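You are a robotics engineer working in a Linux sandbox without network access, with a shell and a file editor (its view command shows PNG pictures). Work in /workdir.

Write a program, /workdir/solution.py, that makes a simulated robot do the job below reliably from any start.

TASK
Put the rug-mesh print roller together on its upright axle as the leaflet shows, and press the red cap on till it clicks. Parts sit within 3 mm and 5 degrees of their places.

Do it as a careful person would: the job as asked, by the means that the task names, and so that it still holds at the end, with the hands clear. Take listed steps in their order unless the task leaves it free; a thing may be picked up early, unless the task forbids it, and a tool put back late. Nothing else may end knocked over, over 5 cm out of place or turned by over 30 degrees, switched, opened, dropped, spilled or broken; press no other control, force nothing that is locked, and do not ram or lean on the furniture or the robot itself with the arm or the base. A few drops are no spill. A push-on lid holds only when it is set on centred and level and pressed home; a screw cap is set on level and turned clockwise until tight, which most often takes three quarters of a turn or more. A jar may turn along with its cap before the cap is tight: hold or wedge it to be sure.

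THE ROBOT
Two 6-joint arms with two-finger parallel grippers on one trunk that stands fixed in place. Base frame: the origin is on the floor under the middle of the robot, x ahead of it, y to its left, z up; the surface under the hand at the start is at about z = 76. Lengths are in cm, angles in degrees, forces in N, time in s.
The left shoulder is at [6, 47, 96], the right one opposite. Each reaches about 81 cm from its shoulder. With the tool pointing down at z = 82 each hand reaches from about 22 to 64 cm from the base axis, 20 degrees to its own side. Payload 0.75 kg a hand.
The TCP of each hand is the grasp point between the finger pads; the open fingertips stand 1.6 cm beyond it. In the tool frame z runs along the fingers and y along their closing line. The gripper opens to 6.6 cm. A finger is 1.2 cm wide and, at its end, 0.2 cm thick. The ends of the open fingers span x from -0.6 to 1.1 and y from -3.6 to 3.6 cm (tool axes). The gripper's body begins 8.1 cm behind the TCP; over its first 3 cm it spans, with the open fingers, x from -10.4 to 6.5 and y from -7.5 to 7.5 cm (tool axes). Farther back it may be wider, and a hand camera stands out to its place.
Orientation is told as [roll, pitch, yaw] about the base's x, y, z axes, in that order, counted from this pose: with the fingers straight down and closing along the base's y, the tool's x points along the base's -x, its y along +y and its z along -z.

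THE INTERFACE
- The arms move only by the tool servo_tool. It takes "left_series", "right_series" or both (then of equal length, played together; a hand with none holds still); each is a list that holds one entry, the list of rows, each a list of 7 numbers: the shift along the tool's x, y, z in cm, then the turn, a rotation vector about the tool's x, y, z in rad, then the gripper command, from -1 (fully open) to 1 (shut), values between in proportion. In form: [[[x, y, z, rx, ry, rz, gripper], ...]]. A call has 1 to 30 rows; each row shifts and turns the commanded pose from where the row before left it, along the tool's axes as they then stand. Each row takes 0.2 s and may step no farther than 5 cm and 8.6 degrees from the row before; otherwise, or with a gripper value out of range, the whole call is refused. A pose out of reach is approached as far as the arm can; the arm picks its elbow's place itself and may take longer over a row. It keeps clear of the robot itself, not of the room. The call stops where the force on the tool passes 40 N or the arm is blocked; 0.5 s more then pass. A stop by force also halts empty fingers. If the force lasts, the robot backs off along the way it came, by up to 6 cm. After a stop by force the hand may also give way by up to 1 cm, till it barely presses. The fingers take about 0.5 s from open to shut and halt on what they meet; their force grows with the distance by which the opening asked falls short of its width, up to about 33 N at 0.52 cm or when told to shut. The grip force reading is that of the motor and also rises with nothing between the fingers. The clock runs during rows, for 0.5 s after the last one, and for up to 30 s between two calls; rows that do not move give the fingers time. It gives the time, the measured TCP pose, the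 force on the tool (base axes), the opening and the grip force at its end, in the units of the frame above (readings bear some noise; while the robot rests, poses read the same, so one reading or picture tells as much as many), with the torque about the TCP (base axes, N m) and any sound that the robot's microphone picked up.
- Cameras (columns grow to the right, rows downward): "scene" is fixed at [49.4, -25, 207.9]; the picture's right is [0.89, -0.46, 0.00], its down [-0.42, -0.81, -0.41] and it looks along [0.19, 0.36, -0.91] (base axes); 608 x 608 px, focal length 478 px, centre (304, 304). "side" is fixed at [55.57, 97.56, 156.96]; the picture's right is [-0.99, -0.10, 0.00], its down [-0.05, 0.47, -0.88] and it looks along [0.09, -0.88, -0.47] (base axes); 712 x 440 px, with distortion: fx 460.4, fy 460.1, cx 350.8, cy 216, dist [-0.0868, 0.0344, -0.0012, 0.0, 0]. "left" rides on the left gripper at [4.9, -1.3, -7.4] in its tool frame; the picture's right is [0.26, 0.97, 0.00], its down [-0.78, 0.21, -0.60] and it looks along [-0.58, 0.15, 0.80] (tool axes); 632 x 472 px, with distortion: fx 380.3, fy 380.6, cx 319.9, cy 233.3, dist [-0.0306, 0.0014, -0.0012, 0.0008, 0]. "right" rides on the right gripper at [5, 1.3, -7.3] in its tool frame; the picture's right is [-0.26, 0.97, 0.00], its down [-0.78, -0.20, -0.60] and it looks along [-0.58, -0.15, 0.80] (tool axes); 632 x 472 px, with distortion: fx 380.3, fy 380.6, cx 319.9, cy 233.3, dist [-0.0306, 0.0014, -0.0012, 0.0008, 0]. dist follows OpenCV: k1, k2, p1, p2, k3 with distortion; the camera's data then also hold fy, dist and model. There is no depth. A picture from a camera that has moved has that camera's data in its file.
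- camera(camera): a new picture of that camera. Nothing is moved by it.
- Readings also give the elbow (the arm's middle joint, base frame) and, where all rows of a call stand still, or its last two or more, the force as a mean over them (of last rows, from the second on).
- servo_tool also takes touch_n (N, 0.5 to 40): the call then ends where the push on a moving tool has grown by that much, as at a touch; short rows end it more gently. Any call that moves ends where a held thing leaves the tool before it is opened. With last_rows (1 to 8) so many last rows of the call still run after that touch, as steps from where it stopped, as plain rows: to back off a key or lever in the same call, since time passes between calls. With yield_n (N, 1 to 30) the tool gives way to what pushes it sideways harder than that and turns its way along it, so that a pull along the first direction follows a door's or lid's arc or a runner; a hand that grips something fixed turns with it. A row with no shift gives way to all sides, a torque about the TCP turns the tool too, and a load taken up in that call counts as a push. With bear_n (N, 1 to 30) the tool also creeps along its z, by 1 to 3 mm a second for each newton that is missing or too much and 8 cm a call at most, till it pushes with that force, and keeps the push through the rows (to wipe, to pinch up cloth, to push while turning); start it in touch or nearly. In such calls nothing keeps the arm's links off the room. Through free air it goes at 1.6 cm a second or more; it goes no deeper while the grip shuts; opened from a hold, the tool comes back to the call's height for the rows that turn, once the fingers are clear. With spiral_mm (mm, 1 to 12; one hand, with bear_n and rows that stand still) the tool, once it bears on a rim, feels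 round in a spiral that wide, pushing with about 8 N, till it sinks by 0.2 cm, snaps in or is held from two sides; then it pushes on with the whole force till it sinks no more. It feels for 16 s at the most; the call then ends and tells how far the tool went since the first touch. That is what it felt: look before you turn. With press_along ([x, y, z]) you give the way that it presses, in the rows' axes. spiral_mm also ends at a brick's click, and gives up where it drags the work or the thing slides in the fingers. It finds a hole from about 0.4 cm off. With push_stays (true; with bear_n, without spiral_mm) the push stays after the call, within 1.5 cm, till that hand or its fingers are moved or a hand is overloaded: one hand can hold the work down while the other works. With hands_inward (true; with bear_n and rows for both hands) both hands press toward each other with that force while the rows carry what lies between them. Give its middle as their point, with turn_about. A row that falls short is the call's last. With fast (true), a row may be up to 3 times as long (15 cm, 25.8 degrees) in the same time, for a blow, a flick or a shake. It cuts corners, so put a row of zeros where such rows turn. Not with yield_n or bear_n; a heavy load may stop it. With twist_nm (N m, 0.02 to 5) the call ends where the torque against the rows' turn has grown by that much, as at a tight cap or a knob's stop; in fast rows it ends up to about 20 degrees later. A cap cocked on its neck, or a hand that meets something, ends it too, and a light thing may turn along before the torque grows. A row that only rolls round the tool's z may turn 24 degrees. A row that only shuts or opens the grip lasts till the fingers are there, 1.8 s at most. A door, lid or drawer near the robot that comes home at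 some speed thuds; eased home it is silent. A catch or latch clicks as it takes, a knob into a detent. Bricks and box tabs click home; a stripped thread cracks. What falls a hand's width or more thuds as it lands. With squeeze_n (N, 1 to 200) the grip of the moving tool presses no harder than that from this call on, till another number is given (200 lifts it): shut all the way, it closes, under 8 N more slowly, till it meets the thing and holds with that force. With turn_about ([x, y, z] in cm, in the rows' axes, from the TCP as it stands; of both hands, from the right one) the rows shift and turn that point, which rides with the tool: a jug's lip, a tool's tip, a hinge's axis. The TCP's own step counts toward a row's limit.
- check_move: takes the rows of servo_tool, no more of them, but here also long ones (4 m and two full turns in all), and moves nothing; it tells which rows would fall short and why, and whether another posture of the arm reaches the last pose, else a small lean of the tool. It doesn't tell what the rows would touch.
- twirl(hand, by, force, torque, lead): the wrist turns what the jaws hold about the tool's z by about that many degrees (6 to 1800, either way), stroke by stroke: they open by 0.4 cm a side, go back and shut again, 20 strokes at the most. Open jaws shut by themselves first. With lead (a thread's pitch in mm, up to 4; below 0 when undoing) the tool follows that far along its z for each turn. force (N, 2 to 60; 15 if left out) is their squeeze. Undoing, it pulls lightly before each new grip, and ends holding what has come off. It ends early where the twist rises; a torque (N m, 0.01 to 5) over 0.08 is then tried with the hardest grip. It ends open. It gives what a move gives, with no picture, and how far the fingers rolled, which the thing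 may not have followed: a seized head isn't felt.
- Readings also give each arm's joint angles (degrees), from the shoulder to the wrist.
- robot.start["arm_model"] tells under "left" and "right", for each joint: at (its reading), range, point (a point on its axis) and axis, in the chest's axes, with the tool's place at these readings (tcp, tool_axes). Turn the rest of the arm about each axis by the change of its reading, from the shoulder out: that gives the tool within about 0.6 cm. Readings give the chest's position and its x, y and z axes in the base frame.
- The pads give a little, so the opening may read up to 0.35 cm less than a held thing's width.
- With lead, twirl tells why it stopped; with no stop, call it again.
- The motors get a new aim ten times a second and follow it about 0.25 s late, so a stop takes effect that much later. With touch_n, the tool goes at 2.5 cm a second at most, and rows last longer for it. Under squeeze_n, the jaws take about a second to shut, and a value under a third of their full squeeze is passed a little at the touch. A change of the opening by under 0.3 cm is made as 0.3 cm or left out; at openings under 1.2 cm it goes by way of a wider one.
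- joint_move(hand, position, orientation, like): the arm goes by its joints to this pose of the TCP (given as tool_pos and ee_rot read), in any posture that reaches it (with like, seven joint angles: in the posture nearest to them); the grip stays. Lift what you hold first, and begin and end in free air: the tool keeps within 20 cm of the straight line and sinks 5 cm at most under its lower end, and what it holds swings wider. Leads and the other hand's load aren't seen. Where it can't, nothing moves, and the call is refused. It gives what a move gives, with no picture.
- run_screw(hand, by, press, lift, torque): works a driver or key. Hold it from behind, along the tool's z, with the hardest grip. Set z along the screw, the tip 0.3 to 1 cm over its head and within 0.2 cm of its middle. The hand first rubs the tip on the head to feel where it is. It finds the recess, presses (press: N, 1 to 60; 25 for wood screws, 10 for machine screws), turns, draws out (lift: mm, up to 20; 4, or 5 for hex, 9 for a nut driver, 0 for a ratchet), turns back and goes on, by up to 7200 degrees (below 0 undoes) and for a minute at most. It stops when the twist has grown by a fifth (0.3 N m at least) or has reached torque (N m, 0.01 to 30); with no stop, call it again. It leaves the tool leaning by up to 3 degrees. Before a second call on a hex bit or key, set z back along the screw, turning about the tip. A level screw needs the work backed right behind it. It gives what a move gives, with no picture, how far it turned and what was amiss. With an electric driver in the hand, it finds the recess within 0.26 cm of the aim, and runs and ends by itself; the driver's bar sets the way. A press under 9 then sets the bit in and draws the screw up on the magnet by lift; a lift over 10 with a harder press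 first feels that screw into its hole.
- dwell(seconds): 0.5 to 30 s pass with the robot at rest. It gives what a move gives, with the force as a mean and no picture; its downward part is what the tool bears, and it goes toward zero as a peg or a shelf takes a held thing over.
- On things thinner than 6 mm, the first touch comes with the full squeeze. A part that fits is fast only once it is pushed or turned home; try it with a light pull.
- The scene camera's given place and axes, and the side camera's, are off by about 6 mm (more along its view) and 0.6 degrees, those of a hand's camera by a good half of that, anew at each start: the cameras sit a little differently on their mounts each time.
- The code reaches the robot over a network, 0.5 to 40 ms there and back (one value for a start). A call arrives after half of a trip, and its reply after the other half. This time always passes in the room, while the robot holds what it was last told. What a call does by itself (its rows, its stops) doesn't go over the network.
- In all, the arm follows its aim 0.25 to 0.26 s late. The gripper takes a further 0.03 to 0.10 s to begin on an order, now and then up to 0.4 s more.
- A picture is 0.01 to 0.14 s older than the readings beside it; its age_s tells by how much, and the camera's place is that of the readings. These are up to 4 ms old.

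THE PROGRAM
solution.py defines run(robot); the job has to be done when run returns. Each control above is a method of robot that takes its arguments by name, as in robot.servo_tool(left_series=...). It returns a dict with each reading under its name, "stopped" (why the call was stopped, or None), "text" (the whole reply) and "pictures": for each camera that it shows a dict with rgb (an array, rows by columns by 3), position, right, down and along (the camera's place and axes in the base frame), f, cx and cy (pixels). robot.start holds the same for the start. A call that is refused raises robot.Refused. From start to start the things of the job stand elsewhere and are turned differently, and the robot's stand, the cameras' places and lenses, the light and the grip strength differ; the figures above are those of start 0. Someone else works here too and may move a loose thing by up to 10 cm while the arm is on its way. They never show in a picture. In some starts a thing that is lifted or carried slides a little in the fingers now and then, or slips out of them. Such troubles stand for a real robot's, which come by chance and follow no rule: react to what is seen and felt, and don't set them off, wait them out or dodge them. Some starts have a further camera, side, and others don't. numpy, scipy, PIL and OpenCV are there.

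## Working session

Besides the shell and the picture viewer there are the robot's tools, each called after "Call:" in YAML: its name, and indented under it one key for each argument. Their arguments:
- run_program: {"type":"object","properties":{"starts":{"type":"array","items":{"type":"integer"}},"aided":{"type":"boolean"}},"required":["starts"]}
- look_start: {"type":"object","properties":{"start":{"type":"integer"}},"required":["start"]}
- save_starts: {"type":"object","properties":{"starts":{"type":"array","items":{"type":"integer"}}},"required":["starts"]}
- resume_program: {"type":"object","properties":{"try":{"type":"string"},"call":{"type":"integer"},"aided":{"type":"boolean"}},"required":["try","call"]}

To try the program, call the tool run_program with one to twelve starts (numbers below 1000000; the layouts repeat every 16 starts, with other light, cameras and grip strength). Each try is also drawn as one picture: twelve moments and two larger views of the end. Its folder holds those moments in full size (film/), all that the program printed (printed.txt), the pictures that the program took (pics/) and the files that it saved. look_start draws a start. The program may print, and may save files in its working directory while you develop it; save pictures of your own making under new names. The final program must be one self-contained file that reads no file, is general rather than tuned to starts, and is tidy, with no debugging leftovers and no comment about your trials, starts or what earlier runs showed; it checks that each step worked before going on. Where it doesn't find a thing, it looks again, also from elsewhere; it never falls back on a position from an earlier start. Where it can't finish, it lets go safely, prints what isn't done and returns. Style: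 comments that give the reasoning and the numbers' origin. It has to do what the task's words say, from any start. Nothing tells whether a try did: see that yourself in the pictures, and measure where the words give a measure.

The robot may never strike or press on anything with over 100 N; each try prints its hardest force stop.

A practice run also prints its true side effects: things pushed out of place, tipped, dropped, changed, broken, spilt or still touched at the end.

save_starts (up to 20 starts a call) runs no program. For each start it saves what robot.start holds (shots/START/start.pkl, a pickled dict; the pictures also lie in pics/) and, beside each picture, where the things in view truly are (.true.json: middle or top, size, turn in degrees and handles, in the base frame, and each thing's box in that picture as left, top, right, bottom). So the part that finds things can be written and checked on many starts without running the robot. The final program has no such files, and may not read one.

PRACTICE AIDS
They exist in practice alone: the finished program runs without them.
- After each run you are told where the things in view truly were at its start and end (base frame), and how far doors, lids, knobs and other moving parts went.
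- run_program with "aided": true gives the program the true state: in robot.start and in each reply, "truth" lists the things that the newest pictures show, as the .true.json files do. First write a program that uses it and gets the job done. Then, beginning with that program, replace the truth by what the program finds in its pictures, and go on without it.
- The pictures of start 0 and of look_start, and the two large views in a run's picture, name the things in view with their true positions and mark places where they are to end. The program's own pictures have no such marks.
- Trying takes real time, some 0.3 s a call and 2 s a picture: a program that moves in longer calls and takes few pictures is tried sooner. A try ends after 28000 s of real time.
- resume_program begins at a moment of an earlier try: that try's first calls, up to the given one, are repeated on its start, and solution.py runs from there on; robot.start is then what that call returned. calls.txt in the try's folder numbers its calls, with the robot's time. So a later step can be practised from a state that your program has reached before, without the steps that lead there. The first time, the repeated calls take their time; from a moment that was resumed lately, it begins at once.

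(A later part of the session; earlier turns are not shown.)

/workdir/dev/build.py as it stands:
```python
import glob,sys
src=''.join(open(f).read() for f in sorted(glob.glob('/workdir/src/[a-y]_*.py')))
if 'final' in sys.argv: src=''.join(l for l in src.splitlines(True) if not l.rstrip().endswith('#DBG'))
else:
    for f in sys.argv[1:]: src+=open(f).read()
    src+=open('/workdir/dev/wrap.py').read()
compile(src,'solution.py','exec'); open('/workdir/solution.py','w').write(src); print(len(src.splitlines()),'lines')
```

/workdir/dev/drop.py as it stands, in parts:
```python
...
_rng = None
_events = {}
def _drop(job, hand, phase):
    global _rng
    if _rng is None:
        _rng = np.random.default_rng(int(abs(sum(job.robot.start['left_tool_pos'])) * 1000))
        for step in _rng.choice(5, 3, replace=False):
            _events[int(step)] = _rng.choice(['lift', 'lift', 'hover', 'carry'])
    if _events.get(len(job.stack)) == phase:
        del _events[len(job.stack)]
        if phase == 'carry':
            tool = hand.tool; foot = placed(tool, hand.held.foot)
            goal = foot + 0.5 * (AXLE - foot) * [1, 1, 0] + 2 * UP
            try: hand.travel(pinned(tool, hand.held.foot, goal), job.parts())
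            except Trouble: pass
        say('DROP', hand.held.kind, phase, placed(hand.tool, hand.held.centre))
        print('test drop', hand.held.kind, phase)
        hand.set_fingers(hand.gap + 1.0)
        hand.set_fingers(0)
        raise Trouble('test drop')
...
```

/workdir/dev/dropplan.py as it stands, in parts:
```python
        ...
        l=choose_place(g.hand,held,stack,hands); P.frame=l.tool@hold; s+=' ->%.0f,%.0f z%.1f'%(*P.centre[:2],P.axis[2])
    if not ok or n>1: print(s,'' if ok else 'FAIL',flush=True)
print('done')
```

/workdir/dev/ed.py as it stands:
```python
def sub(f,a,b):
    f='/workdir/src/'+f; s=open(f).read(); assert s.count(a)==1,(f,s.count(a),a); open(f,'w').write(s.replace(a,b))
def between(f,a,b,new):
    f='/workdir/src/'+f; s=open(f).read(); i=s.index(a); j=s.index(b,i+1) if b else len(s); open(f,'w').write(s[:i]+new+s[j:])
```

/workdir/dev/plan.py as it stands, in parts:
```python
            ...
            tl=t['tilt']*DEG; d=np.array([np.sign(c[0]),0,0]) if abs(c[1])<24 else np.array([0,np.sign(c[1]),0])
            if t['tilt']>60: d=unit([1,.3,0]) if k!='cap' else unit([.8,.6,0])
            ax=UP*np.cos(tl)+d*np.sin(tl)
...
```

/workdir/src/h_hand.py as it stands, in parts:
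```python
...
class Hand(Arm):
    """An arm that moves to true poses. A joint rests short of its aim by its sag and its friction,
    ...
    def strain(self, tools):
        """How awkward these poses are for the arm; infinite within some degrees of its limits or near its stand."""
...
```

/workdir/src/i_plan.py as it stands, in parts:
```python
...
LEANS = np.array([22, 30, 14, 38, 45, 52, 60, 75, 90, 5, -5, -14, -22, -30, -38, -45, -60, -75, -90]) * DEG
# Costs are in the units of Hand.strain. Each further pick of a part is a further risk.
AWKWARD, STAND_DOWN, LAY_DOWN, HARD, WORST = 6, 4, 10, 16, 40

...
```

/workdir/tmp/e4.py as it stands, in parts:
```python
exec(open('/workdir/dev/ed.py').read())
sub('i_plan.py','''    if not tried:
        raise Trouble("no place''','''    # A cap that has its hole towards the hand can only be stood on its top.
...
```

```bash
cd /workdir; cat > tmp/e5.py <<'E'
exec(open('/workdir/dev/ed.py').read())
sub('i_plan.py','''# Costs are in the units of Hand.strain. Each further pick of a part is a further risk.
AWKWARD, STAND_DOWN, LAY_DOWN, HARD, WORST = 6, 4, 10, 16, 40''','''# Costs are in the units of Hand.strain. Each further pick of a part is a further risk. Laying a
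# part down costs more than standing it up afterwards does, or it could be laid down for ever.
AWKWARD, STAND_DOWN, LAY_DOWN, HARD, WORST = 6, 4, 16, 16, 46''')
E
python tmp/e5.py; sed -i 's/if not ok or n>1: print/if not ok or n>2 or (n>1 and t<100*DEG): print/' dev/dropplan.py
(timeout 570 python dev/dropplan.py 0 70 > tmp/d1.txt &  timeout 570 python dev/dropplan.py 70 140 > tmp/d2.txt; wait); cat tmp/d1.txt tmp/d2.txt
```

```text
2 cap (1.3 -3.2) t90 NONE FAIL
7 cap (-3.2 -7.9) t90 | c18 b90 ->-6,-4 z0.0| c11 b45 ->-4,-3 z1.0| c0 b22 
22 cap (-2.5 -5.0) t90 | c19 b180 ->-4,-3 z0.0| c11 b-45 ->-6,-10 z1.0| c0 b30 
23 cap (3.0 -19.3) t90 | c18 b90 ->-6,-4 z0.0| c11 b45 ->-4,-3 z1.0| c0 b22 
34 disc (1.4 -4.1) t0 NONE FAIL
35 cap (-8.0 9.7) t90 | c18 b90 ->2,14 z0.0| c12 b-38 ->0,21 z1.0| c1 b14 
43 cap (1.7 8.8) t90 | c19 b180 ->2,14 z0.0| c10 b45 ->-4,-3 z1.0| c0 b22 
51 cap (-4.0 -4.2) t90 | c18 b90 ->-6,-4 z0.0| c11 b45 ->-4,-3 z1.0| c0 b22 
63 cap (5.0 25.2) t90 | c21 b-90 ->2,14 z-0.0| c10 b45 ->-4,-3 z1.0| c0 b22 
66 core (3.8 -3.4) t90 NONE FAIL
done
71 cap (0.3 7.2) t90 | c19 b105 ->2,14 z0.0| c12 b-38 ->0,21 z1.0| c1 b14 
77 cap (3.0 -3.7) t180 NONE FAIL
79 cap (4.3 -5.3) t90 NONE FAIL
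83 disc (6.2 -3.2) t0 NONE FAIL
93 cap (7.8 -6.1) t90 | c21 b-90 ->-4,-2 z-0.0| c10 b45 ->-3,10 z1.0| c0 b30 
113 cap (11.2 7.3) t90 NONE FAIL
127 cap (-11.3 -16.3) t180 | c22 b135 ->-4,-3 z0.0| c19 b180 ->-6,-9 z0.0| c13 b45 ->-4,-3 z1.0| c0 b22 
133 cap (10.2 9.9) t138 NONE FAIL
134 cap (7.4 1.6) t90 | c22 b180 ->-4,-3 z0.0| c11 b-45 ->-6,-10 z1.0| c0 b30 
done
```

```bash
cd /workdir; (python dev/plan.py 0 1 2 3 4 5 6 7 > tmp/d1.txt & python dev/plan.py 8 9 10 11 12 13 14 15 > tmp/d2.txt; wait); cat tmp/d1.txt tmp/d2.txt | sed 's/ d0.0//g'
```

```text
 0 | disc l c11.0 b45 ax | core l c0.0 b22 | sleeve l c0.1 b14 | disc l c1.1 b14 | cap r c4.1 b38  5s
 1 | disc r c5.9 b38 | core l c0.0 b22 | sleeve l c1.2 b14 | disc l c1.7 b14 | cap r c3.9 b30  8s
 2 | disc r c7.5 b30 tight ax | core r c0.8 b22 | sleeve l c1.8 b22 ax | disc l c1.6 b30 | cap r c0.9 b30  5s
 3 | disc l c3.2 b22 | core r c0.2 b30 | sleeve r c0.6 b22 | disc r c1.3 b22 | cap r c1.5 b14  6s
 4 | disc l c1.5 b22 | core r c0.3 b22 | sleeve l c0.7 b22 | disc r c1.5 b22 | cap r c0.5 b22  4s
 5 | disc l c4.2 b38 | core l c0.1 b22 | sleeve l c0.1 b14 | disc l c1.2 b14 | cap l c0.5 b30  3s
 6 | disc l c1.6 b22 | core l c0.1 b14 | sleeve r c0.7 b22 | disc l c1.2 b14 | cap r c2.2 b14  4s
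 7 | disc l c1.4 b14 | core l c0.2 b22 | sleeve r c11.8 b-60 ->-6,-9 | sleeve l c0.4 b30 | disc l c1.1 b22 | cap r c2.2 b22  6s
 8 | disc l c1.5 b22 | core r c0.5 b30 | sleeve l c0.8 b22 | disc r c1.1 b22 | cap r c1.1 b22  4s
 9 | disc r c7.0 b38 ax | core l c0.1 b14 | sleeve l c0.1 b14 | disc l c1.1 b14 | cap r c4.2 b38  5s
10 | disc r c3.2 b14 | core l c0.5 b14 | sleeve l c1.1 b30 | disc l c0.9 b14 | cap r c1.2 b22  5s
11 | disc l c1.9 b14 | core l c0.3 b22 | sleeve l c0.5 b30 | disc l c1.2 b14 | cap r c4.3 b38  5s
12 | disc r c6.0 b14 ->-6,-14 | disc l c2.3 b22 | core l c0.6 b14 | sleeve l c0.1 b22 | disc l c1.4 b22 | cap l c0.6 b14  10s
13 | disc r c2.5 b14 | core l c9.8 b-60 ->-2,21 | core l c0.3 b14 | sleeve r c0.9 b22 | disc l c1.2 b14 | cap l c2.7 b30 ax  8s
14 | cap* r c21.9 b105 tight ax ->-6,-2L | disc l c2.6 b22 | core r c0.8 b22 | sleeve l c0.8 b22 | disc r c1.2 b22 | cap r c10.4 b45 ->-3,10 | cap r c0.5 b30  21s
15 | disc l c1.3 b14 | core l c7.3 b52 | sleeve l c0.1 b14 | disc r c0.4 b22 | cap l c0.1 b14  4s
```

```bash
cd /workdir; sed -i 's/unit(\[.8,.6,0\])/unit([-1,.05,0])/' dev/plan.py; python dev/plan.py 14 | sed 's/ d0.0//g'; grep "grasp cap\|set down" runs/015_start222/notes.txt
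python - <<'E'
s=open('/workdir/dev/drop.py').read()
s=s.replace("""        for step in _rng.choice(5, 3, replace=False):
            _events[int(step)] = _rng.choice(['lift', 'lift', 'hover', 'carry'])
""","""        _events[4] = 'hover'
        _events[int(_rng.integers(1, 4))] = _rng.choice(['hover', 'hover', 'carry'])
""")
open('/workdir/dev/drop.py','w').write(s)
E
python dev/build.py final >/dev/null; cp solution.py tmp/final_v7.py; cp -r src tmp/src_v7; python dev/build.py dev/drop.py
```

```text
14 | disc l c2.6 b22 | core r c0.8 b22 | sleeve l c0.8 b22 | disc r c1.2 b22 | cap l c12.3 b-45 ->-3,10 | cap r c0.5 b30  7s
392 grasp cap left 12.70 3.10 [0.00 0.00 1.00] False
407 set down [-4.50 10.50 1.60] [0.00 0.00 1.00] 1.95
425 grasp cap right 0.45 3.10 [0.00 0.00 1.00] True
1884 lines
```

Call:
run_program:
  starts: [417,419,420,422,424,427,428,430]

```text
start 417: the program ran to its end; ended at 823 s after 689 calls; force stops 0; side effects: none; picture: runs/017_start417/film.png
truly, at the start (base frame, cm): roller end disc middle [45.4, 12.7, 77.3], turned 100.0 degrees; wooden roller core middle [32.7, -3.4, 79.9], turned -169.0 degrees; mesh roller sleeve middle [30.2, 16.2, 79.4], turned -106.0 degrees; roller end disc middle [39.6, -18.6, 77.3], turned 90.0 degrees; red axle cap middle [47.2, -12.9, 77.6], turned 2.0 degrees; roller frame middle [44.0, 0.2, 82.0], turned -90.0 degrees; roller project board middle [41.5, 5.0, 79.5], turned -90.0 degrees; brayer roller middle [60.0, -31.5, 77.5], turned to 0.3 degrees (shut 0.0, open 360.0); brayer middle [59.5, -38.1, 77.1], turned 86.0 degrees
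truly, at the end (base frame, cm): roller end disc middle [43.8, 8.5, 85.9], turned 121.0 degrees; wooden roller core middle [43.8, 8.5, 82.5], turned -152.0 degrees; mesh roller sleeve middle [43.8, 8.5, 82.4], turned -21.0 degrees; roller end disc middle [43.9, 8.5, 79.1], turned 75.0 degrees; red axle cap middle [43.7, 8.5, 87.1], turned 105.0 degrees; brayer middle [59.5, -38.1, 77.1], turned 86.0 degrees; sponge middle [59.5, 44.0, 77.4]; brayer roller middle [60.0, -31.5, 77.5], turned to 0.3 degrees (shut 0.0, open 360.0); roller project board middle [41.5, 5.0, 79.5], turned -90.0 degrees; rug grip mesh middle [61.9, 32.6, 76.1], its own corners [[59.6, 35.9, 76.1], [58.5, 30.5, 76.1], [64.6, 29.2, 76.1], [65.7, 34.7, 76.1]], 100% lying open
truly, parts that move: brayer roller turns from 0 (shut) to 360 (open) degrees: 0.3 at the start, 0.3 to 0.3 on the way, 0.3 at the end; teal paint flip lid turns from 0 (shut) to 160 (open) degrees: -0 at the start, -0 to -0 on the way, -0 at the end; white paint flip lid turns from 0 (shut) to 160 (open) degrees: -0 at the start, -0 to -0 on the way, -0 at the end; sepia ink pad lid turns from 0 (shut) to 170 (open) degrees: -0 at the start, -0 to -0 on the way, -0 at the end
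test drop disc hover
Trying again: test drop
test drop cap hover
Trying again: test drop
The roller is together and its cap has clicked.
689 calls 689 pics 139 real 1525.99 cpu 106.28

start 419: the program ran to its end; ended at 2675 s after 1883 calls; force stops 0; side effects: none; picture: runs/017_start419/film.png
truly, at the start (base frame, cm): roller end disc middle [35.5, 15.2, 77.3], turned -90.0 degrees; wooden roller core middle [39.9, 4.2, 79.9], turned -61.0 degrees; mesh roller sleeve middle [36.8, -11.7, 79.9], turned -142.0 degrees; roller end disc middle [37.4, -3.8, 77.3], turned 65.0 degrees; red axle cap middle [34.1, -19.7, 77.6], turned 174.0 degrees; roller frame middle [44.0, -9.8, 82.0], turned -90.0 degrees; roller project board middle [41.5, -5.0, 79.5], turned -90.0 degrees
truly, at the end (base frame, cm): roller end disc middle [44.0, -1.4, 79.1], turned -98.0 degrees; wooden roller core middle [44.0, -1.5, 82.5], turned -55.0 degrees; mesh roller sleeve middle [44.1, -1.5, 82.5], turned -132.0 degrees; roller end disc middle [43.9, -1.5, 85.9], turned 57.0 degrees; red axle cap middle [42.6, -0.4, 87.0], turned 179.0 degrees; roller frame middle [44.0, -9.8, 82.0], turned -90.0 degrees; sponge middle [59.5, 34.0, 77.4]; brayer roller middle [60.0, -41.5, 77.5], turned to 0.3 degrees (shut 0.0, open 360.0); brayer middle [59.5, -48.1, 77.1], turned 86.0 degrees; roller project board middle [41.5, -5.0, 79.5], turned -90.0 degrees
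truly, parts that move: brayer roller turns from 0 (shut) to 360 (open) degrees: 0.3 at the start, 0.3 to 0.3 on the way, 0.3 at the end; white paint flip lid turns from 0 (shut) to 160 (open) degrees: -0 at the start, -0 to -0 on the way, -0 at the end; teal paint flip lid turns from 0 (shut) to 160 (open) degrees: -0 at the start, -0 to -0 on the way, -0 at the end; sepia ink pad lid turns from 0 (shut) to 170 (open) degrees: -0 at the start, -0 to -0 on the way, -0 at the end
test drop sleeve hover
Trying again: test drop
test drop cap hover
Trying again: test drop
Trying again: the cap was not found
Trying again: the cap is not where it was
Trying again: the cap was not found
Trying again: the cap was not found
Trying again: the cap was not found
Trying again: the cap was not found
Trying again: the cap was not found
Trying again: the cap was not found
Not on the axle: cap
1883 calls 1883 pics 528 real 5420.91 cpu 453.59

start 420: the program did not end by itself; ended at 1209 s after 978 calls; force stops 0; side effects: none; picture: runs/017_start420/film.png
truly, at the start (base frame, cm): roller end disc middle [50.4, 6.9, 77.3], turned -134.0 degrees; wooden roller core middle [52.2, -8.6, 79.0], turned -139.0 degrees; mesh roller sleeve middle [52.3, 20.0, 79.0], turned -56.0 degrees; roller end disc middle [30.8, 4.0, 76.9], turned 95.0 degrees; red axle cap middle [33.6, -4.1, 77.6], turned 90.0 degrees; roller frame middle [44.0, -9.8, 82.0], turned -90.0 degrees; roller project board middle [41.5, -5.0, 79.5], turned -90.0 degrees; rug grip mesh middle [61.9, 22.6, 76.1], its own corners [[59.6, 25.9, 76.1], [58.5, 20.4, 76.1], [64.6, 19.2, 76.1], [65.7, 24.7, 76.1]], 100% lying open; sponge middle [59.5, 34.0, 77.4]
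truly, at the end (base frame, cm): roller end disc middle [43.9, -1.5, 85.9], turned -142.0 degrees; wooden roller core middle [44.0, -1.5, 82.5], turned -150.0 degrees; mesh roller sleeve middle [44.0, -1.5, 82.5], turned -79.0 degrees; roller end disc middle [44.0, -1.5, 79.1], turned 26.0 degrees; red axle cap middle [42.8, -0.5, 87.0], turned 75.0 degrees; roller frame middle [44.0, -9.8, 82.0], turned -90.0 degrees; roller project board middle [41.5, -5.0, 79.5], turned -90.0 degrees; brayer roller middle [60.0, -41.5, 77.5], turned to 0.3 degrees (shut 0.0, open 360.0); brayer middle [59.5, -48.1, 77.1], turned 86.0 degrees; gear stamp middle [71.5, -40.5, 77.3], turned -86.0 degrees; clock stamp middle [71.0, -48.0, 77.3], turned -97.0 degrees; craft mat middle [75.3, -4.0, 76.0], its own corners [[55.0, 21.2, 76.0], [55.0, -29.2, 76.0], [95.6, -29.2, 76.0], [95.6, 21.2, 76.0]], 100% lying open; journal page middle [74.9, -3.2, 76.1], its own corners [[62.0, 5.9, 76.1], [63.1, -12.3, 76.1], [87.3, -11.3, 76.1], [87.0, 6.9, 76.1]], 100% lying open; teal paint flip lid middle [87.2, -19.6, 85.5], turned to -0.0 degrees (shut 0.0, open 160.0); sponge middle [59.5, 34.0, 77.4]; bottle cap middle [87.3, -19.5, 84.6], turned -23.0 degrees
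truly, parts that move: brayer roller turns from 0 (shut) to 360 (open) degrees: 0.3 at the start, 0.3 to 0.3 on the way, 0.3 at the end; white paint flip lid turns from 0 (shut) to 160 (open) degrees: -0 at the start, -0 to -0 on the way, -0 at the end; teal paint flip lid turns from 0 (shut) to 160 (open) degrees: -0 at the start, -0 to -0 on the way, -0 at the end; sepia ink pad lid turns from 0 (shut) to 170 (open) degrees: -0 at the start, -0 to -0 on the way, -0 at the end
test drop core hover
Trying again: test drop
test drop cap hover
Trying again: test drop
Trying again: the cap was not found
Trying again: the cap was not found

start 422: the program did not end by itself; ended at 1969 s after 1430 calls; force stops 0; side effects: none; picture: runs/017_start422/film.png
truly, at the start (base frame, cm): roller end disc middle [47.5, 6.0, 76.4], turned 69.0 degrees; wooden roller core middle [35.3, 11.7, 79.9], turned 92.0 degrees; mesh roller sleeve middle [44.7, -7.7, 79.9], turned 28.0 degrees; roller end disc middle [30.8, 5.9, 77.3], turned -15.0 degrees; red axle cap middle [29.3, -18.4, 77.6], turned -29.0 degrees; roller frame middle [39.0, -4.8, 82.0], turned -90.0 degrees; roller project board middle [36.5, 0.0, 79.5], turned -90.0 degrees
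truly, at the end (base frame, cm): roller end disc middle [38.9, 3.6, 79.1], turned 29.0 degrees; wooden roller core middle [38.9, 3.5, 82.5], turned -119.0 degrees; mesh roller sleeve middle [38.9, 3.6, 82.5], turned 61.0 degrees; roller end disc middle [38.9, 3.5, 85.9], turned -15.0 degrees; red axle cap middle [38.2, 5.0, 87.0], turned -7.0 degrees; roller project board middle [36.5, 0.0, 79.5], turned -90.0 degrees; roller frame middle [39.0, -4.7, 82.0], turned -90.0 degrees; rug grip mesh middle [56.9, 27.6, 76.1], its own corners [[54.6, 30.9, 76.1], [53.5, 25.5, 76.1], [59.6, 24.2, 76.1], [60.7, 29.7, 76.1]], 100% lying open; sponge middle [54.5, 39.0, 77.4]; brayer roller middle [55.0, -36.5, 77.5], turned to 0.3 degrees (shut 0.0, open 360.0); brayer middle [54.5, -43.1, 77.1], turned 86.0 degrees; journal page middle [69.9, 1.9, 76.1], its own corners [[57.0, 11.0, 76.1], [58.1, -7.3, 76.1], [82.3, -6.3, 76.1], [82.0, 11.9, 76.1]], 100% lying open; craft mat middle [70.3, 1.0, 76.0], its own corners [[50.0, 26.3, 76.0], [50.0, -24.2, 76.0], [90.6, -24.2, 76.0], [90.6, 26.2, 76.0]], 100% lying open; palette middle [68.0, 40.0, 76.9], turned -90.0 degrees
truly, parts that move: brayer roller turns from 0 (shut) to 360 (open) degrees: 0.3 at the start, 0.3 to 0.3 on the way, 0.3 at the end; white paint flip lid turns from 0 (shut) to 160 (open) degrees: -0 at the start, -0 to -0 on the way, -0 at the end; teal paint flip lid turns from 0 (shut) to 160 (open) degrees: -0 at the start, -0 to -0 on the way, -0 at the end; sepia ink pad lid turns from 0 (shut) to 170 (open) degrees: -0 at the start, -0 to -0 on the way, -0 at the end
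test drop core hover
Trying again: test drop
Trying again: the right arm: stopped in row 5 (right hand): the held thing left the tool; the commanded pose is now the measured one
Trying again: the right arm: stopped in row 1 (right hand): the held thing left the tool; the commanded pose is now the measured one
test drop cap hover
Trying again: test drop
Trying again: the cap was not found
Trying again: the cap was not found
Trying again: the cap was not found
Trying again: the cap was not found

start 424: the program ran to its end; ended at 2898 s after 2050 calls; force stops 0; side effects: none; picture: runs/017_start424/film.png
truly, at the start (base frame, cm): roller end disc middle [49.3, 8.0, 77.3], turned -112.0 degrees; wooden roller core middle [39.4, 2.5, 79.9], turned 12.0 degrees; mesh roller sleeve middle [46.9, 17.2, 79.9], turned -127.0 degrees; roller end disc middle [32.0, -1.6, 77.1], turned -140.0 degrees; red axle cap middle [39.0, -12.3, 77.6], turned -38.0 degrees; roller frame middle [44.0, -9.8, 82.0], turned -90.0 degrees; roller project board middle [41.5, -5.0, 79.5], turned -90.0 degrees
truly, at the end (base frame, cm): roller end disc middle [44.0, -1.4, 79.1], turned -123.0 degrees; wooden roller core middle [44.1, -1.4, 82.5], turned 2.0 degrees; mesh roller sleeve middle [44.1, -1.4, 82.5], turned 78.0 degrees; roller end disc middle [44.1, -1.4, 85.9], turned 130.0 degrees; red axle cap middle [42.6, -0.7, 87.0], turned 1.0 degrees; roller frame middle [44.0, -9.8, 82.0], turned -90.0 degrees; sponge middle [59.5, 34.0, 77.4]; brayer roller middle [60.0, -41.5, 77.5], turned to 0.3 degrees (shut 0.0, open 360.0); brayer middle [59.5, -48.1, 77.1], turned 86.0 degrees
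truly, parts that move: brayer roller turns from 0 (shut) to 360 (open) degrees: 0.3 at the start, 0.3 to 0.3 on the way, 0.3 at the end; white paint flip lid turns from 0 (shut) to 160 (open) degrees: -0 at the start, -0 to -0 on the way, -0 at the end; teal paint flip lid turns from 0 (shut) to 160 (open) degrees: -0 at the start, -0 to -0 on the way, -0 at the end; sepia ink pad lid turns from 0 (shut) to 170 (open) degrees: -0 at the start, -0 to -0 on the way, -0 at the end
test drop sleeve hover
Trying again: test drop
test drop cap hover
Trying again: test drop
Trying again: the cap was not found
Trying again: the cap was not found
Trying again: the cap was not found
Trying again: the cap was not found
Trying again: the cap was not found
Trying again: the cap was not found
Trying again: the cap was not found
Trying again: the cap was not found
Not on the axle: cap
2050 calls 2050 pics 573 real 5844.85 cpu 497.39

start 427: the program ran to its end; ended at 3191 s after 2144 calls; force stops 0; side effects: none; picture: runs/017_start427/film.png
truly, at the start (base frame, cm): roller end disc middle [31.4, 19.4, 77.0], turned -103.0 degrees; wooden roller core middle [39.8, 4.0, 79.9], turned 175.0 degrees; mesh roller sleeve middle [33.3, -9.7, 79.9], turned -72.0 degrees; roller end disc middle [38.2, 13.3, 77.3], turned 151.0 degrees; red axle cap middle [31.0, -15.8, 76.7], turned -180.0 degrees; roller frame middle [44.0, 0.2, 82.0], turned -90.0 degrees; roller project board middle [41.5, 5.0, 79.5], turned -90.0 degrees
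truly, at the end (base frame, cm): roller end disc middle [43.9, 8.6, 85.9], turned -4.0 degrees; wooden roller core middle [44.0, 8.6, 82.5], turned 63.0 degrees; mesh roller sleeve middle [43.9, 8.6, 82.5], turned -49.0 degrees; roller end disc middle [44.0, 8.6, 79.1], turned 112.0 degrees; red axle cap middle [45.0, 9.8, 87.0], turned 65.0 degrees; sponge middle [59.5, 44.0, 77.4]; brayer middle [59.5, -38.1, 77.1], turned 86.0 degrees; brayer roller middle [60.0, -31.5, 77.5], turned to 0.3 degrees (shut 0.0, open 360.0)
truly, parts that move: brayer roller turns from 0 (shut) to 360 (open) degrees: 0.3 at the start, 0.3 to 0.3 on the way, 0.3 at the end; white paint flip lid turns from 0 (shut) to 160 (open) degrees: -0 at the start, -0 to -0 on the way, -0 at the end; teal paint flip lid turns from 0 (shut) to 160 (open) degrees: -0 at the start, -0 to -0 on the way, -0 at the end; sepia ink pad lid turns from 0 (shut) to 170 (open) degrees: -0 at the start, -0 to -0 on the way, -0 at the end
test drop core hover
Trying again: test drop
test drop cap hover
Trying again: test drop
Trying again: the cap was not found
Trying again: the cap is not where it was
Trying again: the cap was not found
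Trying again: the cap is not where it was
Trying again: the cap was not found
Trying again: the cap was not found
Trying again: the cap is not where it was
Trying again: the cap is not where it was
Not on the axle: cap
2144 calls 2144 pics 608 real 6198.80 cpu 604.29

start 428: the program did not end by itself; ended at 1461 s after 1132 calls; force stops 0; side effects: none; picture: runs/017_start428/film.png
truly, at the start (base frame, cm): roller end disc middle [35.6, 17.0, 76.9], turned -24.0 degrees; wooden roller core middle [54.3, 14.5, 79.9], turned -94.0 degrees; mesh roller sleeve middle [38.7, 7.5, 79.9], turned 74.0 degrees; roller end disc middle [38.5, -15.4, 76.9], turned -60.0 degrees; red axle cap middle [35.9, 1.0, 76.7], turned 77.0 degrees; roller frame middle [49.0, 5.2, 82.0], turned -90.0 degrees; roller project board middle [46.5, 10.0, 79.5], turned -90.0 degrees; brayer roller middle [65.0, -26.5, 77.5], turned to 0.3 degrees (shut 0.0, open 360.0)
truly, at the end (base frame, cm): roller end disc middle [48.9, 13.5, 79.1], turned 87.0 degrees; wooden roller core middle [48.8, 13.4, 82.5], turned -118.0 degrees; mesh roller sleeve middle [48.8, 13.4, 82.5], turned 83.0 degrees; roller end disc middle [48.8, 13.5, 85.9], turned 65.0 degrees; red axle cap middle [46.5, 29.4, 77.7], turned -36.0 degrees; roller project board middle [46.5, 10.0, 79.5], turned -90.0 degrees; roller frame middle [49.0, 5.2, 82.0], turned -89.0 degrees; rug grip mesh middle [66.9, 37.6, 76.1], its own corners [[64.6, 40.9, 76.1], [63.5, 35.5, 76.1], [69.6, 34.2, 76.1], [70.7, 39.7, 76.1]], 100% lying open; sponge middle [64.5, 49.0, 77.4]; journal page middle [79.9, 11.9, 76.1], its own corners [[67.0, 20.9, 76.1], [68.1, 2.7, 76.1], [92.3, 3.7, 76.1], [92.0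, 21.9, 76.1]], 100% lying open; craft mat middle [80.3, 11.0, 76.0], its own corners [[60.0, 36.3, 76.0], [60.0, -14.2, 76.0], [100.6, -14.2, 76.0], [100.6, 36.2, 76.0]], 100% lying open; palette middle [78.0, 50.0, 76.9], turned -90.0 degrees
truly, parts that move: brayer roller turns from 0 (shut) to 360 (open) degrees: 0.3 at the start, 0.3 to 0.3 on the way, 0.3 at the end; white paint flip lid turns from 0 (shut) to 160 (open) degrees: -0 at the start, -0 to -0 on the way, -0 at the end; teal paint flip lid turns from 0 (shut) to 160 (open) degrees: -0 at the start, -0 to -0 on the way, -0 at the end; sepia ink pad lid turns from 0 (shut) to 170 (open) degrees: -0 at the start, -0 to -0 on the way, -0 at the end
Trying again: the left arm: stopped in row 6 (left hand): the held thing left the tool; the commanded pose is now the measured one
test drop core hover
Trying again: test drop
test drop cap hover
Trying again: test drop
Trying again: the cap is not where it was
Trying again: the cap is not where it was
Trying again: the cap was not found

start 430: the program ran to its end; ended at 3049 s after 2094 calls; force stops 0; side effects: none; picture: runs/017_start430/film.png
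truly, at the start (base frame, cm): roller end disc middle [30.8, 15.2, 76.9], turned -36.0 degrees; wooden roller core middle [39.8, -13.3, 79.9], turned -177.0 degrees; mesh roller sleeve middle [48.7, 17.7, 79.9], turned 121.0 degrees; roller end disc middle [38.2, -2.2, 77.3], turned 161.0 degrees; red axle cap middle [31.1, -9.6, 76.8], turned 94.0 degrees; roller frame middle [44.0, -9.8, 82.0], turned -90.0 degrees; roller project board middle [41.5, -5.0, 79.5], turned -90.0 degrees; rug grip mesh middle [61.9, 22.6, 76.1], its own corners [[59.6, 25.9, 76.1], [58.5, 20.5, 76.1], [64.6, 19.2, 76.1], [65.7, 24.7, 76.1]], 100% lying open; sponge middle [59.5, 34.0, 77.4]
truly, at the end (base frame, cm): roller end disc middle [44.1, -1.4, 79.1], turned 46.0 degrees; wooden roller core middle [44.1, -1.4, 82.5], turned 154.0 degrees; mesh roller sleeve middle [44.2, -1.4, 82.4], turned 105.0 degrees; roller end disc middle [44.3, -1.4, 85.9], turned 152.0 degrees; red axle cap middle [43.0, -0.5, 87.1], turned -1.0 degrees; roller frame middle [44.0, -9.7, 82.0], turned -91.0 degrees; sponge middle [59.5, 34.0, 77.4]; brayer roller middle [60.0, -41.5, 77.5], turned to 0.3 degrees (shut 0.0, open 360.0); roller project board middle [41.5, -5.0, 79.5], turned -90.0 degrees; brayer middle [59.5, -48.1, 77.1], turned 86.0 degrees
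truly, parts that move: brayer roller turns from 0 (shut) to 360 (open) degrees: 0.3 at the start, 0.3 to 0.3 on the way, 0.3 at the end; white paint flip lid turns from 0 (shut) to 160 (open) degrees: -0 at the start, -0 to -0 on the way, -0 at the end; teal paint flip lid turns from 0 (shut) to 160 (open) degrees: -0 at the start, -0 to -0 on the way, -0 at the end; sepia ink pad lid turns from 0 (shut) to 170 (open) degrees: -0 at the start, -0 to -0 on the way, -0 at the end
test drop core carry
Trying again: test drop
test drop cap hover
Trying again: test drop
Trying again: the cap was not found
Trying again: the cap was not found
Trying again: the cap was not found
Trying again: the cap was not found
Trying again: the cap was not found
Trying again: the cap was not found
Trying again: the cap was not found
Trying again: the cap was not found
Not on the axle: cap
2094 calls 2094 pics 578 real 5917.31 cpu 482.06
```

```bash
cd /workdir && ls && wc -l src/* && cat src/a_head* src/b_geom* src/c_view*
```

```text
dev
pics
runs
shots
solution.py
src
start0
tmp
   93 src/a_head.py
  120 src/b_geom.py
  132 src/c_view.py
  140 src/d_models.py
  127 src/e_arm.py
  170 src/f_parts.py
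   74 src/g_room.py
  262 src/h_hand.py
  234 src/i_plan.py
  468 src/j_job.py
 1820 total
"""Put the mesh print roller together on its upright axle: disc, core, sleeve, disc, red cap.

The parts fit within 1 to 3 mm, while the arms' readings are off by a centimetre or more. So:
1. The scene camera finds the board that carries the roller's frame.
2. Each arm looks at the board from several sides and fits its own errors to those pictures.
3. The parts are found by their colour and their outline, however they stand or lie.
4. Each part gets a grip that clears the room, if need be after being stood up or moved first.
5. Over the axle the hand's camera measures both the held part and the axle's tip; the part is
   lowered, let go and checked in new pictures. The cap is pressed till its click is heard.
After any trouble the hands are freed and everything is found anew.

Lengths are in cm, angles in radians. Poses are 4 x 4 matrices, unless told otherwise in the
board's frame: origin on the table under the board's middle, y along the board, z up.
"""
from collections import namedtuple
from copy import copy
from functools import lru_cache, partial, reduce

import cv2
import numpy as np
from numpy.linalg import inv
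from scipy.spatial.transform import Rotation

DEG = np.pi / 180
UP = np.array([0.0, 0.0, 1.0])
FLIP = np.diag([-1.0, 1, -1, 1])

# ---------------------------------------------------------------- the robot

# Link lengths, read off robot.start["arm_model"]. REACH keeps the wrist just short of a straight elbow.
UPPER_ARM = np.array([5.956, 0.0, 30.0])
FOREARM, HAND, REACH = 30.0, 19.974, 60.2
# From the gripper's data: the fingertips lie TIP beyond the TCP and open to OPEN. The pads' middle lies
# a little to one side of the TCP. Here the tool frame has its origin there.
TIP, OPEN = 1.6, 6.6
PADS = np.array([0.35, 0, 0])
# Lowest and highest corner, in the left tool's frame, of the gripper's rail, its camera, the housing
# opposite and the wrist, by its data and its outline in pictures; then the size of the balls that model each.
GRIPPER_BLOCKS = [((-2.6, -7.5, -10.8), (2.0, 7.5, -8.1), 0.7), ((2.5, -2.2, -9.0), (6.2, -0.4, -6.8), 0.8),
                  ((-11.0, -2.6, -14.0), (-5.6, 2.6, -9.3), 0.8), ((-3.8, -3.5, -22.0), (3.2, 3.5, -13.0), 1.5)]
# The upper front edge of the robot's own stand in the base frame, as check_move tells it.
STAND_EDGE = np.array([18.3, 0, 83.9])

# ---------------------------------------------------------------- the things, as measured in calibrated pictures

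TABLE_HEIGHT = 76.0
# Half the board's width and length, and its thickness; its hue (see hue()) in plain light.
BOARD = np.array([9.0, 24.0, 0.9])
BOARD_HUE = np.array([0.16, 0.28])
# The fixture is part of the board. It holds the frame's axle upright over this point.
AXLE = np.array([2.5, 3.5, 0.0])
AXLE_RADIUS, AXLE_TOP, CHAMFER, COLLAR_RADIUS, COLLAR_TOP = 0.3, 11.26, 0.42, 0.71, 2.65
HANDLE_RADIUS, HANDLE_ENDS = 1.1, np.array([[2.5, -5.5, 6.6], [2.5, -13.0, 6.6]])
# Lowest and highest corner of its plate and its posts, the frame's wire and ferrule, and the handle's cradle.
BLOCKS = np.array([[[0.45, -1.75, 0], [4.55, 4.75, 2.0]], [[1.1, -1.6, 0], [3.9, 0.05, 4.7]],
                   [[2.2, -3.3, 4.7], [2.8, -0.3, 6.9]], [[2.0, -5.0, 6.1], [3.0, -3.2, 7.1]],
                   [[0.4, -10.55, 0], [4.55, -8.0, 7.1]]])
# x, y, radius and top of the board's boss and its three pegs.
POSTS = [(-4, 15, 1.45, 1.6), (4.5, 11.5, 0.27, 1.9), (4.5, 18.5, 0.27, 1.9), (-4.5, -19, 0.27, 1.9)]
# Outside this area other craft things may stand; the hands keep above them.
WORK_AREA, CLUTTER_HEIGHT = np.array([[-60.0, -35.0], [24.0, 35.0]]), 9.0

# Tints: how red, green and blue change on the way out of a body; all zeros stands for a change of any kind.
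DARKER, LIGHTER, ANY = np.array([0, -0.7, -0.7]), np.array([0.8, 0.5, 0]), np.zeros(3)
LESS_TEAL, LESS_RED = np.array([1.2, -0.7, 0]), np.array([-0.3, 1, 0.3])

Shape = namedtuple("Shape", [
    "radius", "half",            # of the cylinder round the part, half being half its length
    "rims", "holes",             # radius and height of its rims and holes, a hole with its tint
    "tint",                      # of its silhouette
    "crease", "crease_weight",   # tint and worth of a rim that lies within the silhouette
    "hue", "hue_spread",         # its hue less the board's, and how far light and shade take that
    "spare",                     # how far the fingertips stay above its foot, if it is a flat part
    "play",                      # how far aside it may be and still slip on
    "squeeze"])                  # N; the thin sleeve is held lightly, the others so that they don't swing
SHAPES = {
    "disc": Shape(1.95, 0.4, [(1.943, -0.365), (1.943, 0.365)], [(0.42, -0.38, LIGHTER), (0.42, 0.38, LIGHTER)],
                  LIGHTER, ANY, 0.3, (-0.11, -0.26), (0.1, 0.1), 0.15, 0.22, 200),
    "core": Shape(1.7, 3.0, [(1.69, -2.98), (1.69, 2.98)], [(0.475, -3, LIGHTER), (0.475, 3, LIGHTER)],
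                  ANY, ANY, 1.0, (0.32, 0.34), (0.12, 0.14), 0, 0.28, 200),
    "sleeve": Shape(2.02, 2.95, [(1.915, -2.95), (1.915, 2.95)], [(1.75, -2.95, -DARKER), (1.75, 2.95, -DARKER)],
                    LESS_TEAL, LESS_TEAL, 1.0, (-0.32, -0.12), (0.25, 0.13), 0, 0.16, 15),
    "cap": Shape(0.85, 0.7, [(0.832, -0.7), (0.845, 0.39), (0.48, 0.725)], [(0.33, -0.7, LIGHTER)],
                 LESS_RED, ANY, 0.0, (0.75, -0.1), (0.25, 0.2), 0.3, 0.16, 200),
}
# The leaflet's order, each part with the height of its middle when it rests on the collar or the part below.
STEPS = [("disc", 3.05), ("core", 6.45), ("sleeve", 6.4), ("disc", 9.85), ("cap", 11.05)]
# A held part's foot comes in this far over the axle's tip, which leaves it room to be tilted.
HOVER = 2.6


class Trouble(Exception):
    """A step did not work; the job looks round and tries again."""


# ---------------------------------------------------------------- geometry

def unit(v):
    v = np.asarray(v, float)
    return v / (norm(v)[..., None] + 1e-12)


def norm(v):
    return np.sqrt(dot(v, v))


def dot(a, b):
    return np.einsum("...i,...i->...", a, b)


def spin(axis, angle):
    """Rotation matrices about coordinate axis 0, 1 or 2, for any shape of angle."""
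    angle = np.asarray(angle, float)
    out = np.zeros(angle.shape + (3, 3))
    i, j = (axis + 1) % 3, (axis + 2) % 3
    out[..., axis, axis] = 1
    out[..., i, i] = out[..., j, j] = np.cos(angle)
    out[..., j, i] = np.sin(angle)
    out[..., i, j] = -np.sin(angle)
    return out


def pose(rotation, position):
    """4 x 4 poses; like the helpers below it takes whole arrays of them."""
    position = np.asarray(position, float)
    out = np.zeros(np.broadcast_shapes(rotation.shape[:-2], position.shape[:-1]) + (4, 4))
    out[..., :3, :3], out[..., :3, 3], out[..., 3, 3] = rotation, position, 1
    return out


def turned(frame, vectors):
    return (frame[..., :3, :3] @ np.asarray(vectors, float)[..., None])[..., 0]


def placed(frame, points):
    return turned(frame, points) + frame[..., :3, 3]


def shifted(frame, by):
    return pose(frame[..., :3, :3], frame[..., :3, 3] + by)


def pinned(frame, point, place):
    """The frame, shifted so that a point given in it comes to a place."""
    return shifted(frame, place - placed(frame, point))


def nudge(six):
    """Pose from a rotation vector (rad) and a shift."""
    return pose(Rotation.from_rotvec(six[:3]).as_matrix(), six[3:])


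def turn_between(a, b):
    """Rotation vector, in a's axes, that takes pose a to pose b."""
    return Rotation.from_matrix(a[:3, :3].T @ b[:3, :3]).as_rotvec()


def blend(a, b, share):
    rotation = a[:3, :3] @ Rotation.from_rotvec(share * turn_between(a, b)).as_matrix()
    return pose(rotation, a[:3, 3] + share * (b[:3, 3] - a[:3, 3]))


def along(axis):
    """Rotations whose z is the given axis."""
    axis = unit(axis)
    return spin(2, np.arctan2(axis[..., 1], axis[..., 0])) @ spin(1, np.arccos(axis[..., 2]))


def attitude(heading, lean):
    """Fingers down, then swung towards the heading by lean, the closing line level."""
    return spin(2, heading) @ spin(1, np.pi - np.asarray(lean))


def ring(count):
    angle = 2 * np.pi * (np.arange(count) + 0.5) / count
    return np.c_[np.cos(angle), np.sin(angle), np.zeros(count)]


def lattice(*ranges):
    return np.stack(np.meshgrid(*ranges, indexing="ij"), -1).reshape(-1, len(ranges))


def forward(joints):
    """Tool pose about the shoulder, and how far the tool sinks per radian of each joint."""
    q = np.moveaxis(joints, -1, 0)
    heading = spin(2, q[0])
    elbow = turned(heading @ spin(1, q[1]), UPPER_ARM)
    forearm = heading @ spin(1, q[1] + q[2])
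    wrist = elbow + FOREARM * forearm[..., 2]
    rolled = forearm @ spin(2, q[3])
    rotation = rolled @ spin(1, q[4]) @ spin(2, q[5])
    tcp = wrist + HAND * rotation[..., 2]
    levers = np.zeros_like(joints)
    for k, (axis, point) in enumerate([(heading[..., 1], 0), (heading[..., 1], elbow),
                                       (forearm[..., 2], wrist), (rolled[..., 1], wrist)]):
        levers[..., k + 1] = -np.cross(axis, tcp - point)[..., 2]
    return pose(rotation, tcp), levers


def inverse(tool):
    """Joint angles for a tool pose about the shoulder, elbow up and wrist bent down."""
    wrist = tool[..., :3, 3] - HAND * tool[..., :3, 2]
    upper, crook = norm(UPPER_ARM), np.arctan2(UPPER_ARM[0], UPPER_ARM[2])
    cosine = (dot(wrist, wrist) - upper ** 2 - FOREARM ** 2) / (2 * upper * FOREARM)
    bend = np.arccos(np.clip(cosine, -1, 1))
    heading = np.arctan2(wrist[..., 1], wrist[..., 0])
    pitch = (np.arctan2(norm(wrist[..., :2]), wrist[..., 2])
             - np.arctan2(FOREARM * np.sin(bend), upper + FOREARM * np.cos(bend)))
    rest = np.swapaxes(spin(2, heading) @ spin(1, pitch + bend), -1, -2) @ tool[..., :3, :3]
    return np.stack([heading, pitch - crook, bend + crook,
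                     np.arctan2(rest[..., 1, 2], rest[..., 0, 2]),
                     np.arccos(np.clip(rest[..., 2, 2], -1, 1)),
                     np.arctan2(rest[..., 2, 1], -rest[..., 2, 0])], -1)


# ---------------------------------------------------------------- pictures

# A model's edge, point by point: its direction, the way out of the body, a weight that
# is 0 where the edge is hidden, and its tint (see DARKER).
Edge = namedtuple("Edge", "points tangents outward weight tint")


def edge(points, tangents, outward, tint, weight=1.0):
    full = [np.broadcast_to(a, points.shape) for a in (tangents, outward, tint)]
    return Edge(points, full[0], full[1], np.broadcast_to(weight, points.shape[:-1]), full[2])


def line(a, b, count, outward, tint, weight=1.0):
    a, b = np.asarray(a, float), np.asarray(b, float)
    points = a + np.outer((np.arange(count) + 0.5) / count, b - a)
    return edge(points, unit(b - a), np.asarray(outward, float), tint, weight)


def joined(edges):
    axis = edges[0].weight.ndim - 1
    return Edge(*(np.concatenate(field, axis) for field in zip(*edges)))


def hue(rgb):
    """Log ratios red / green and green / blue; they stay the same in shade and at any exposure."""
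    return -np.diff(np.log(rgb + 10), axis=-1)


class View:
    """A picture, freed of lens distortion, with the pose of its camera."""

    def __init__(self, picture, camera):
        self.lens = np.array([[picture["f"], 0, picture["cx"]],
                              [0, picture.get("fy", picture["f"]), picture["cy"]], [0, 0, 1.0]])
        rgb = np.ascontiguousarray(picture["rgb"]).astype(np.float32)
        rgb = cv2.undistort(rgb, self.lens, np.asarray(picture.get("dist", np.zeros(5)), float))
        self.rgb = cv2.GaussianBlur(rgb, (0, 0), 0.7)
        self.hues = hue(cv2.GaussianBlur(self.rgb, (0, 0), 2.5))
        self.camera = camera
        self.open = np.ones(rgb.shape[:2], np.float32)

    def pixels(self, points, camera=None):
        camera = self.camera if camera is None else camera
        local = (points - camera[..., None, :3, 3]) @ camera[..., :3, :3] @ self.lens.T
        return local[..., :2] / np.maximum(local[..., 2:], 0.05)

    def sample(self, image, pixels):
        """Interpolated values of an image; 0 outside of it."""
        flat = np.clip(pixels, -9, 9999).reshape(-1, 2).astype(np.float32)
        rows = np.resize(flat, (len(flat) // 1000 + 1, 1000, 2))
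        values = cv2.remap(image, rows, None, cv2.INTER_LINEAR)
        values = values.reshape(-1, *image.shape[2:])[:len(flat)]
        return values.reshape(pixels.shape[:-1] + image.shape[2:])

    def sees(self, pixels):
        return self.sample(self.open, pixels) > 0.99

    def cover(self, corners, margin, camera=None):
        """Leave out what a convex body hides."""
        hull = cv2.convexHull(np.clip(self.pixels(corners, camera), -9999, 9999).astype(np.int32))
        cv2.fillConvexPoly(self.open, hull, 0)
        cv2.polylines(self.open, [hull], True, 0, 2 * margin + 1)

    def across(self, model, camera):
        """Where a model edge lies in the picture, and its outward normals there."""
        at = self.pixels(model.points, camera)
        normal = unit(self.pixels(model.points + 0.01 * model.tangents, camera) - at)[..., ::-1] * [1, -1]
        outward = self.pixels(model.points + 0.01 * model.outward, camera) - at
        return at, normal * np.where(dot(normal, outward) < 0, -1, 1)[..., None]

    def match(self, model, reach, camera, masked):
        """Search across each point of a model edge, up to reach pixels, for the real edge."""
        at, normal = self.across(model, camera)
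        steps = np.arange(-reach - 1, reach + 1.1, 0.5)
        path = at[:, None] + steps[:, None] * normal[:, None]
        colours = self.sample(self.rgb, path)
        seen = self.sees(path) if masked else colours.max(-1) > 0
        level = colours.mean((1, 2))[:, None, None] + 20
        slope = (colours[:, 2:] - colours[:, :-2]) / level
        strength = np.where(model.tint.any(1)[:, None], dot(slope, model.tint[:, None]), norm(slope))
        before, middle, after = strength[:, :-2], strength[:, 1:-1], strength[:, 2:]
        peaks = (middle >= before) & (middle > after) & seen[:, :-4] & seen[:, 4:]
        merit = np.sqrt(np.maximum(middle, 0)) * peaks * np.exp(-0.5 * (steps[2:-2] / reach) ** 2)
        best = np.arange(len(at)), merit.argmax(1)
        bend = np.minimum(before + after - 2 * middle, -1e-9)[best]
        offset = steps[2:-2][best[1]] + 0.25 * np.clip((before - after)[best] / bend, -2, 2)
        # Grain makes slopes of some 1.5 % a pixel; from 5 % on an edge is beyond doubt.
        trust = np.clip((middle[best] * peaks[best] - 0.015) / 0.035, 0, 1)
        visible = model.weight * seen[:, len(steps) // 2]
        return Match(at + offset[:, None] * normal, normal, trust * visible, visible)


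Match = namedtuple("Match", "pixels normal weight visible")


def misses(scenes, matches):
    return np.concatenate([dot(view.pixels(model.points, camera) - match.pixels, match.normal)
                           for (view, model, camera, _), match in zip(scenes, matches)])


def solve(model, matches, x, mean, spread, scale, noise):
    """Gauss-Newton steps on matched edges; misses beyond scale pixels lose their say."""
    weight = np.concatenate([match.weight for match in matches]) / noise ** 2
    for _ in range(2):
        miss = misses(model(x), matches)
        slopes = np.array([(misses(model(x + step), matches) - miss) * 1e3
                           for step in np.diag(spread) * 1e-3])
        weighted = slopes * weight / (1 + (miss / scale) ** 2) ** 2
        information = weighted @ slopes.T + np.eye(len(x))
        x = x - spread * np.linalg.solve(information, weighted @ miss + (x - mean) / spread)
    return x, inv(information) * np.outer(spread, spread)


Fit = namedtuple("Fit", "x covariance support seen matches")


def fit(model, x, spread, reaches, mean=None, noise=2.0):
    """Fit parameters x, expected within spread of mean, to the edges in some pictures.

    model(x) lists (view, edge, camera, masked). support tells, for each entry, the share
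    of the visible points that found an edge within about a pixel, and seen their number.
    """
    mean = x if mean is None else mean
    for reach in reaches:
        matches = [view.match(outline, reach, camera, masked) for view, outline, camera, masked in model(x)]
        x, covariance = solve(model, matches, x, mean, np.asarray(spread, float), 0.8 * reach, noise)
    found = [(match.weight * np.exp(-0.5 * (misses([scene], [match]) / 1.2) ** 2)).sum()
             for scene, match in zip(model(x), matches)]
    seen = np.array([match.visible.sum() for match in matches])
    return Fit(x, covariance, np.array(found) / (seen + 1e-6), seen, matches)
```

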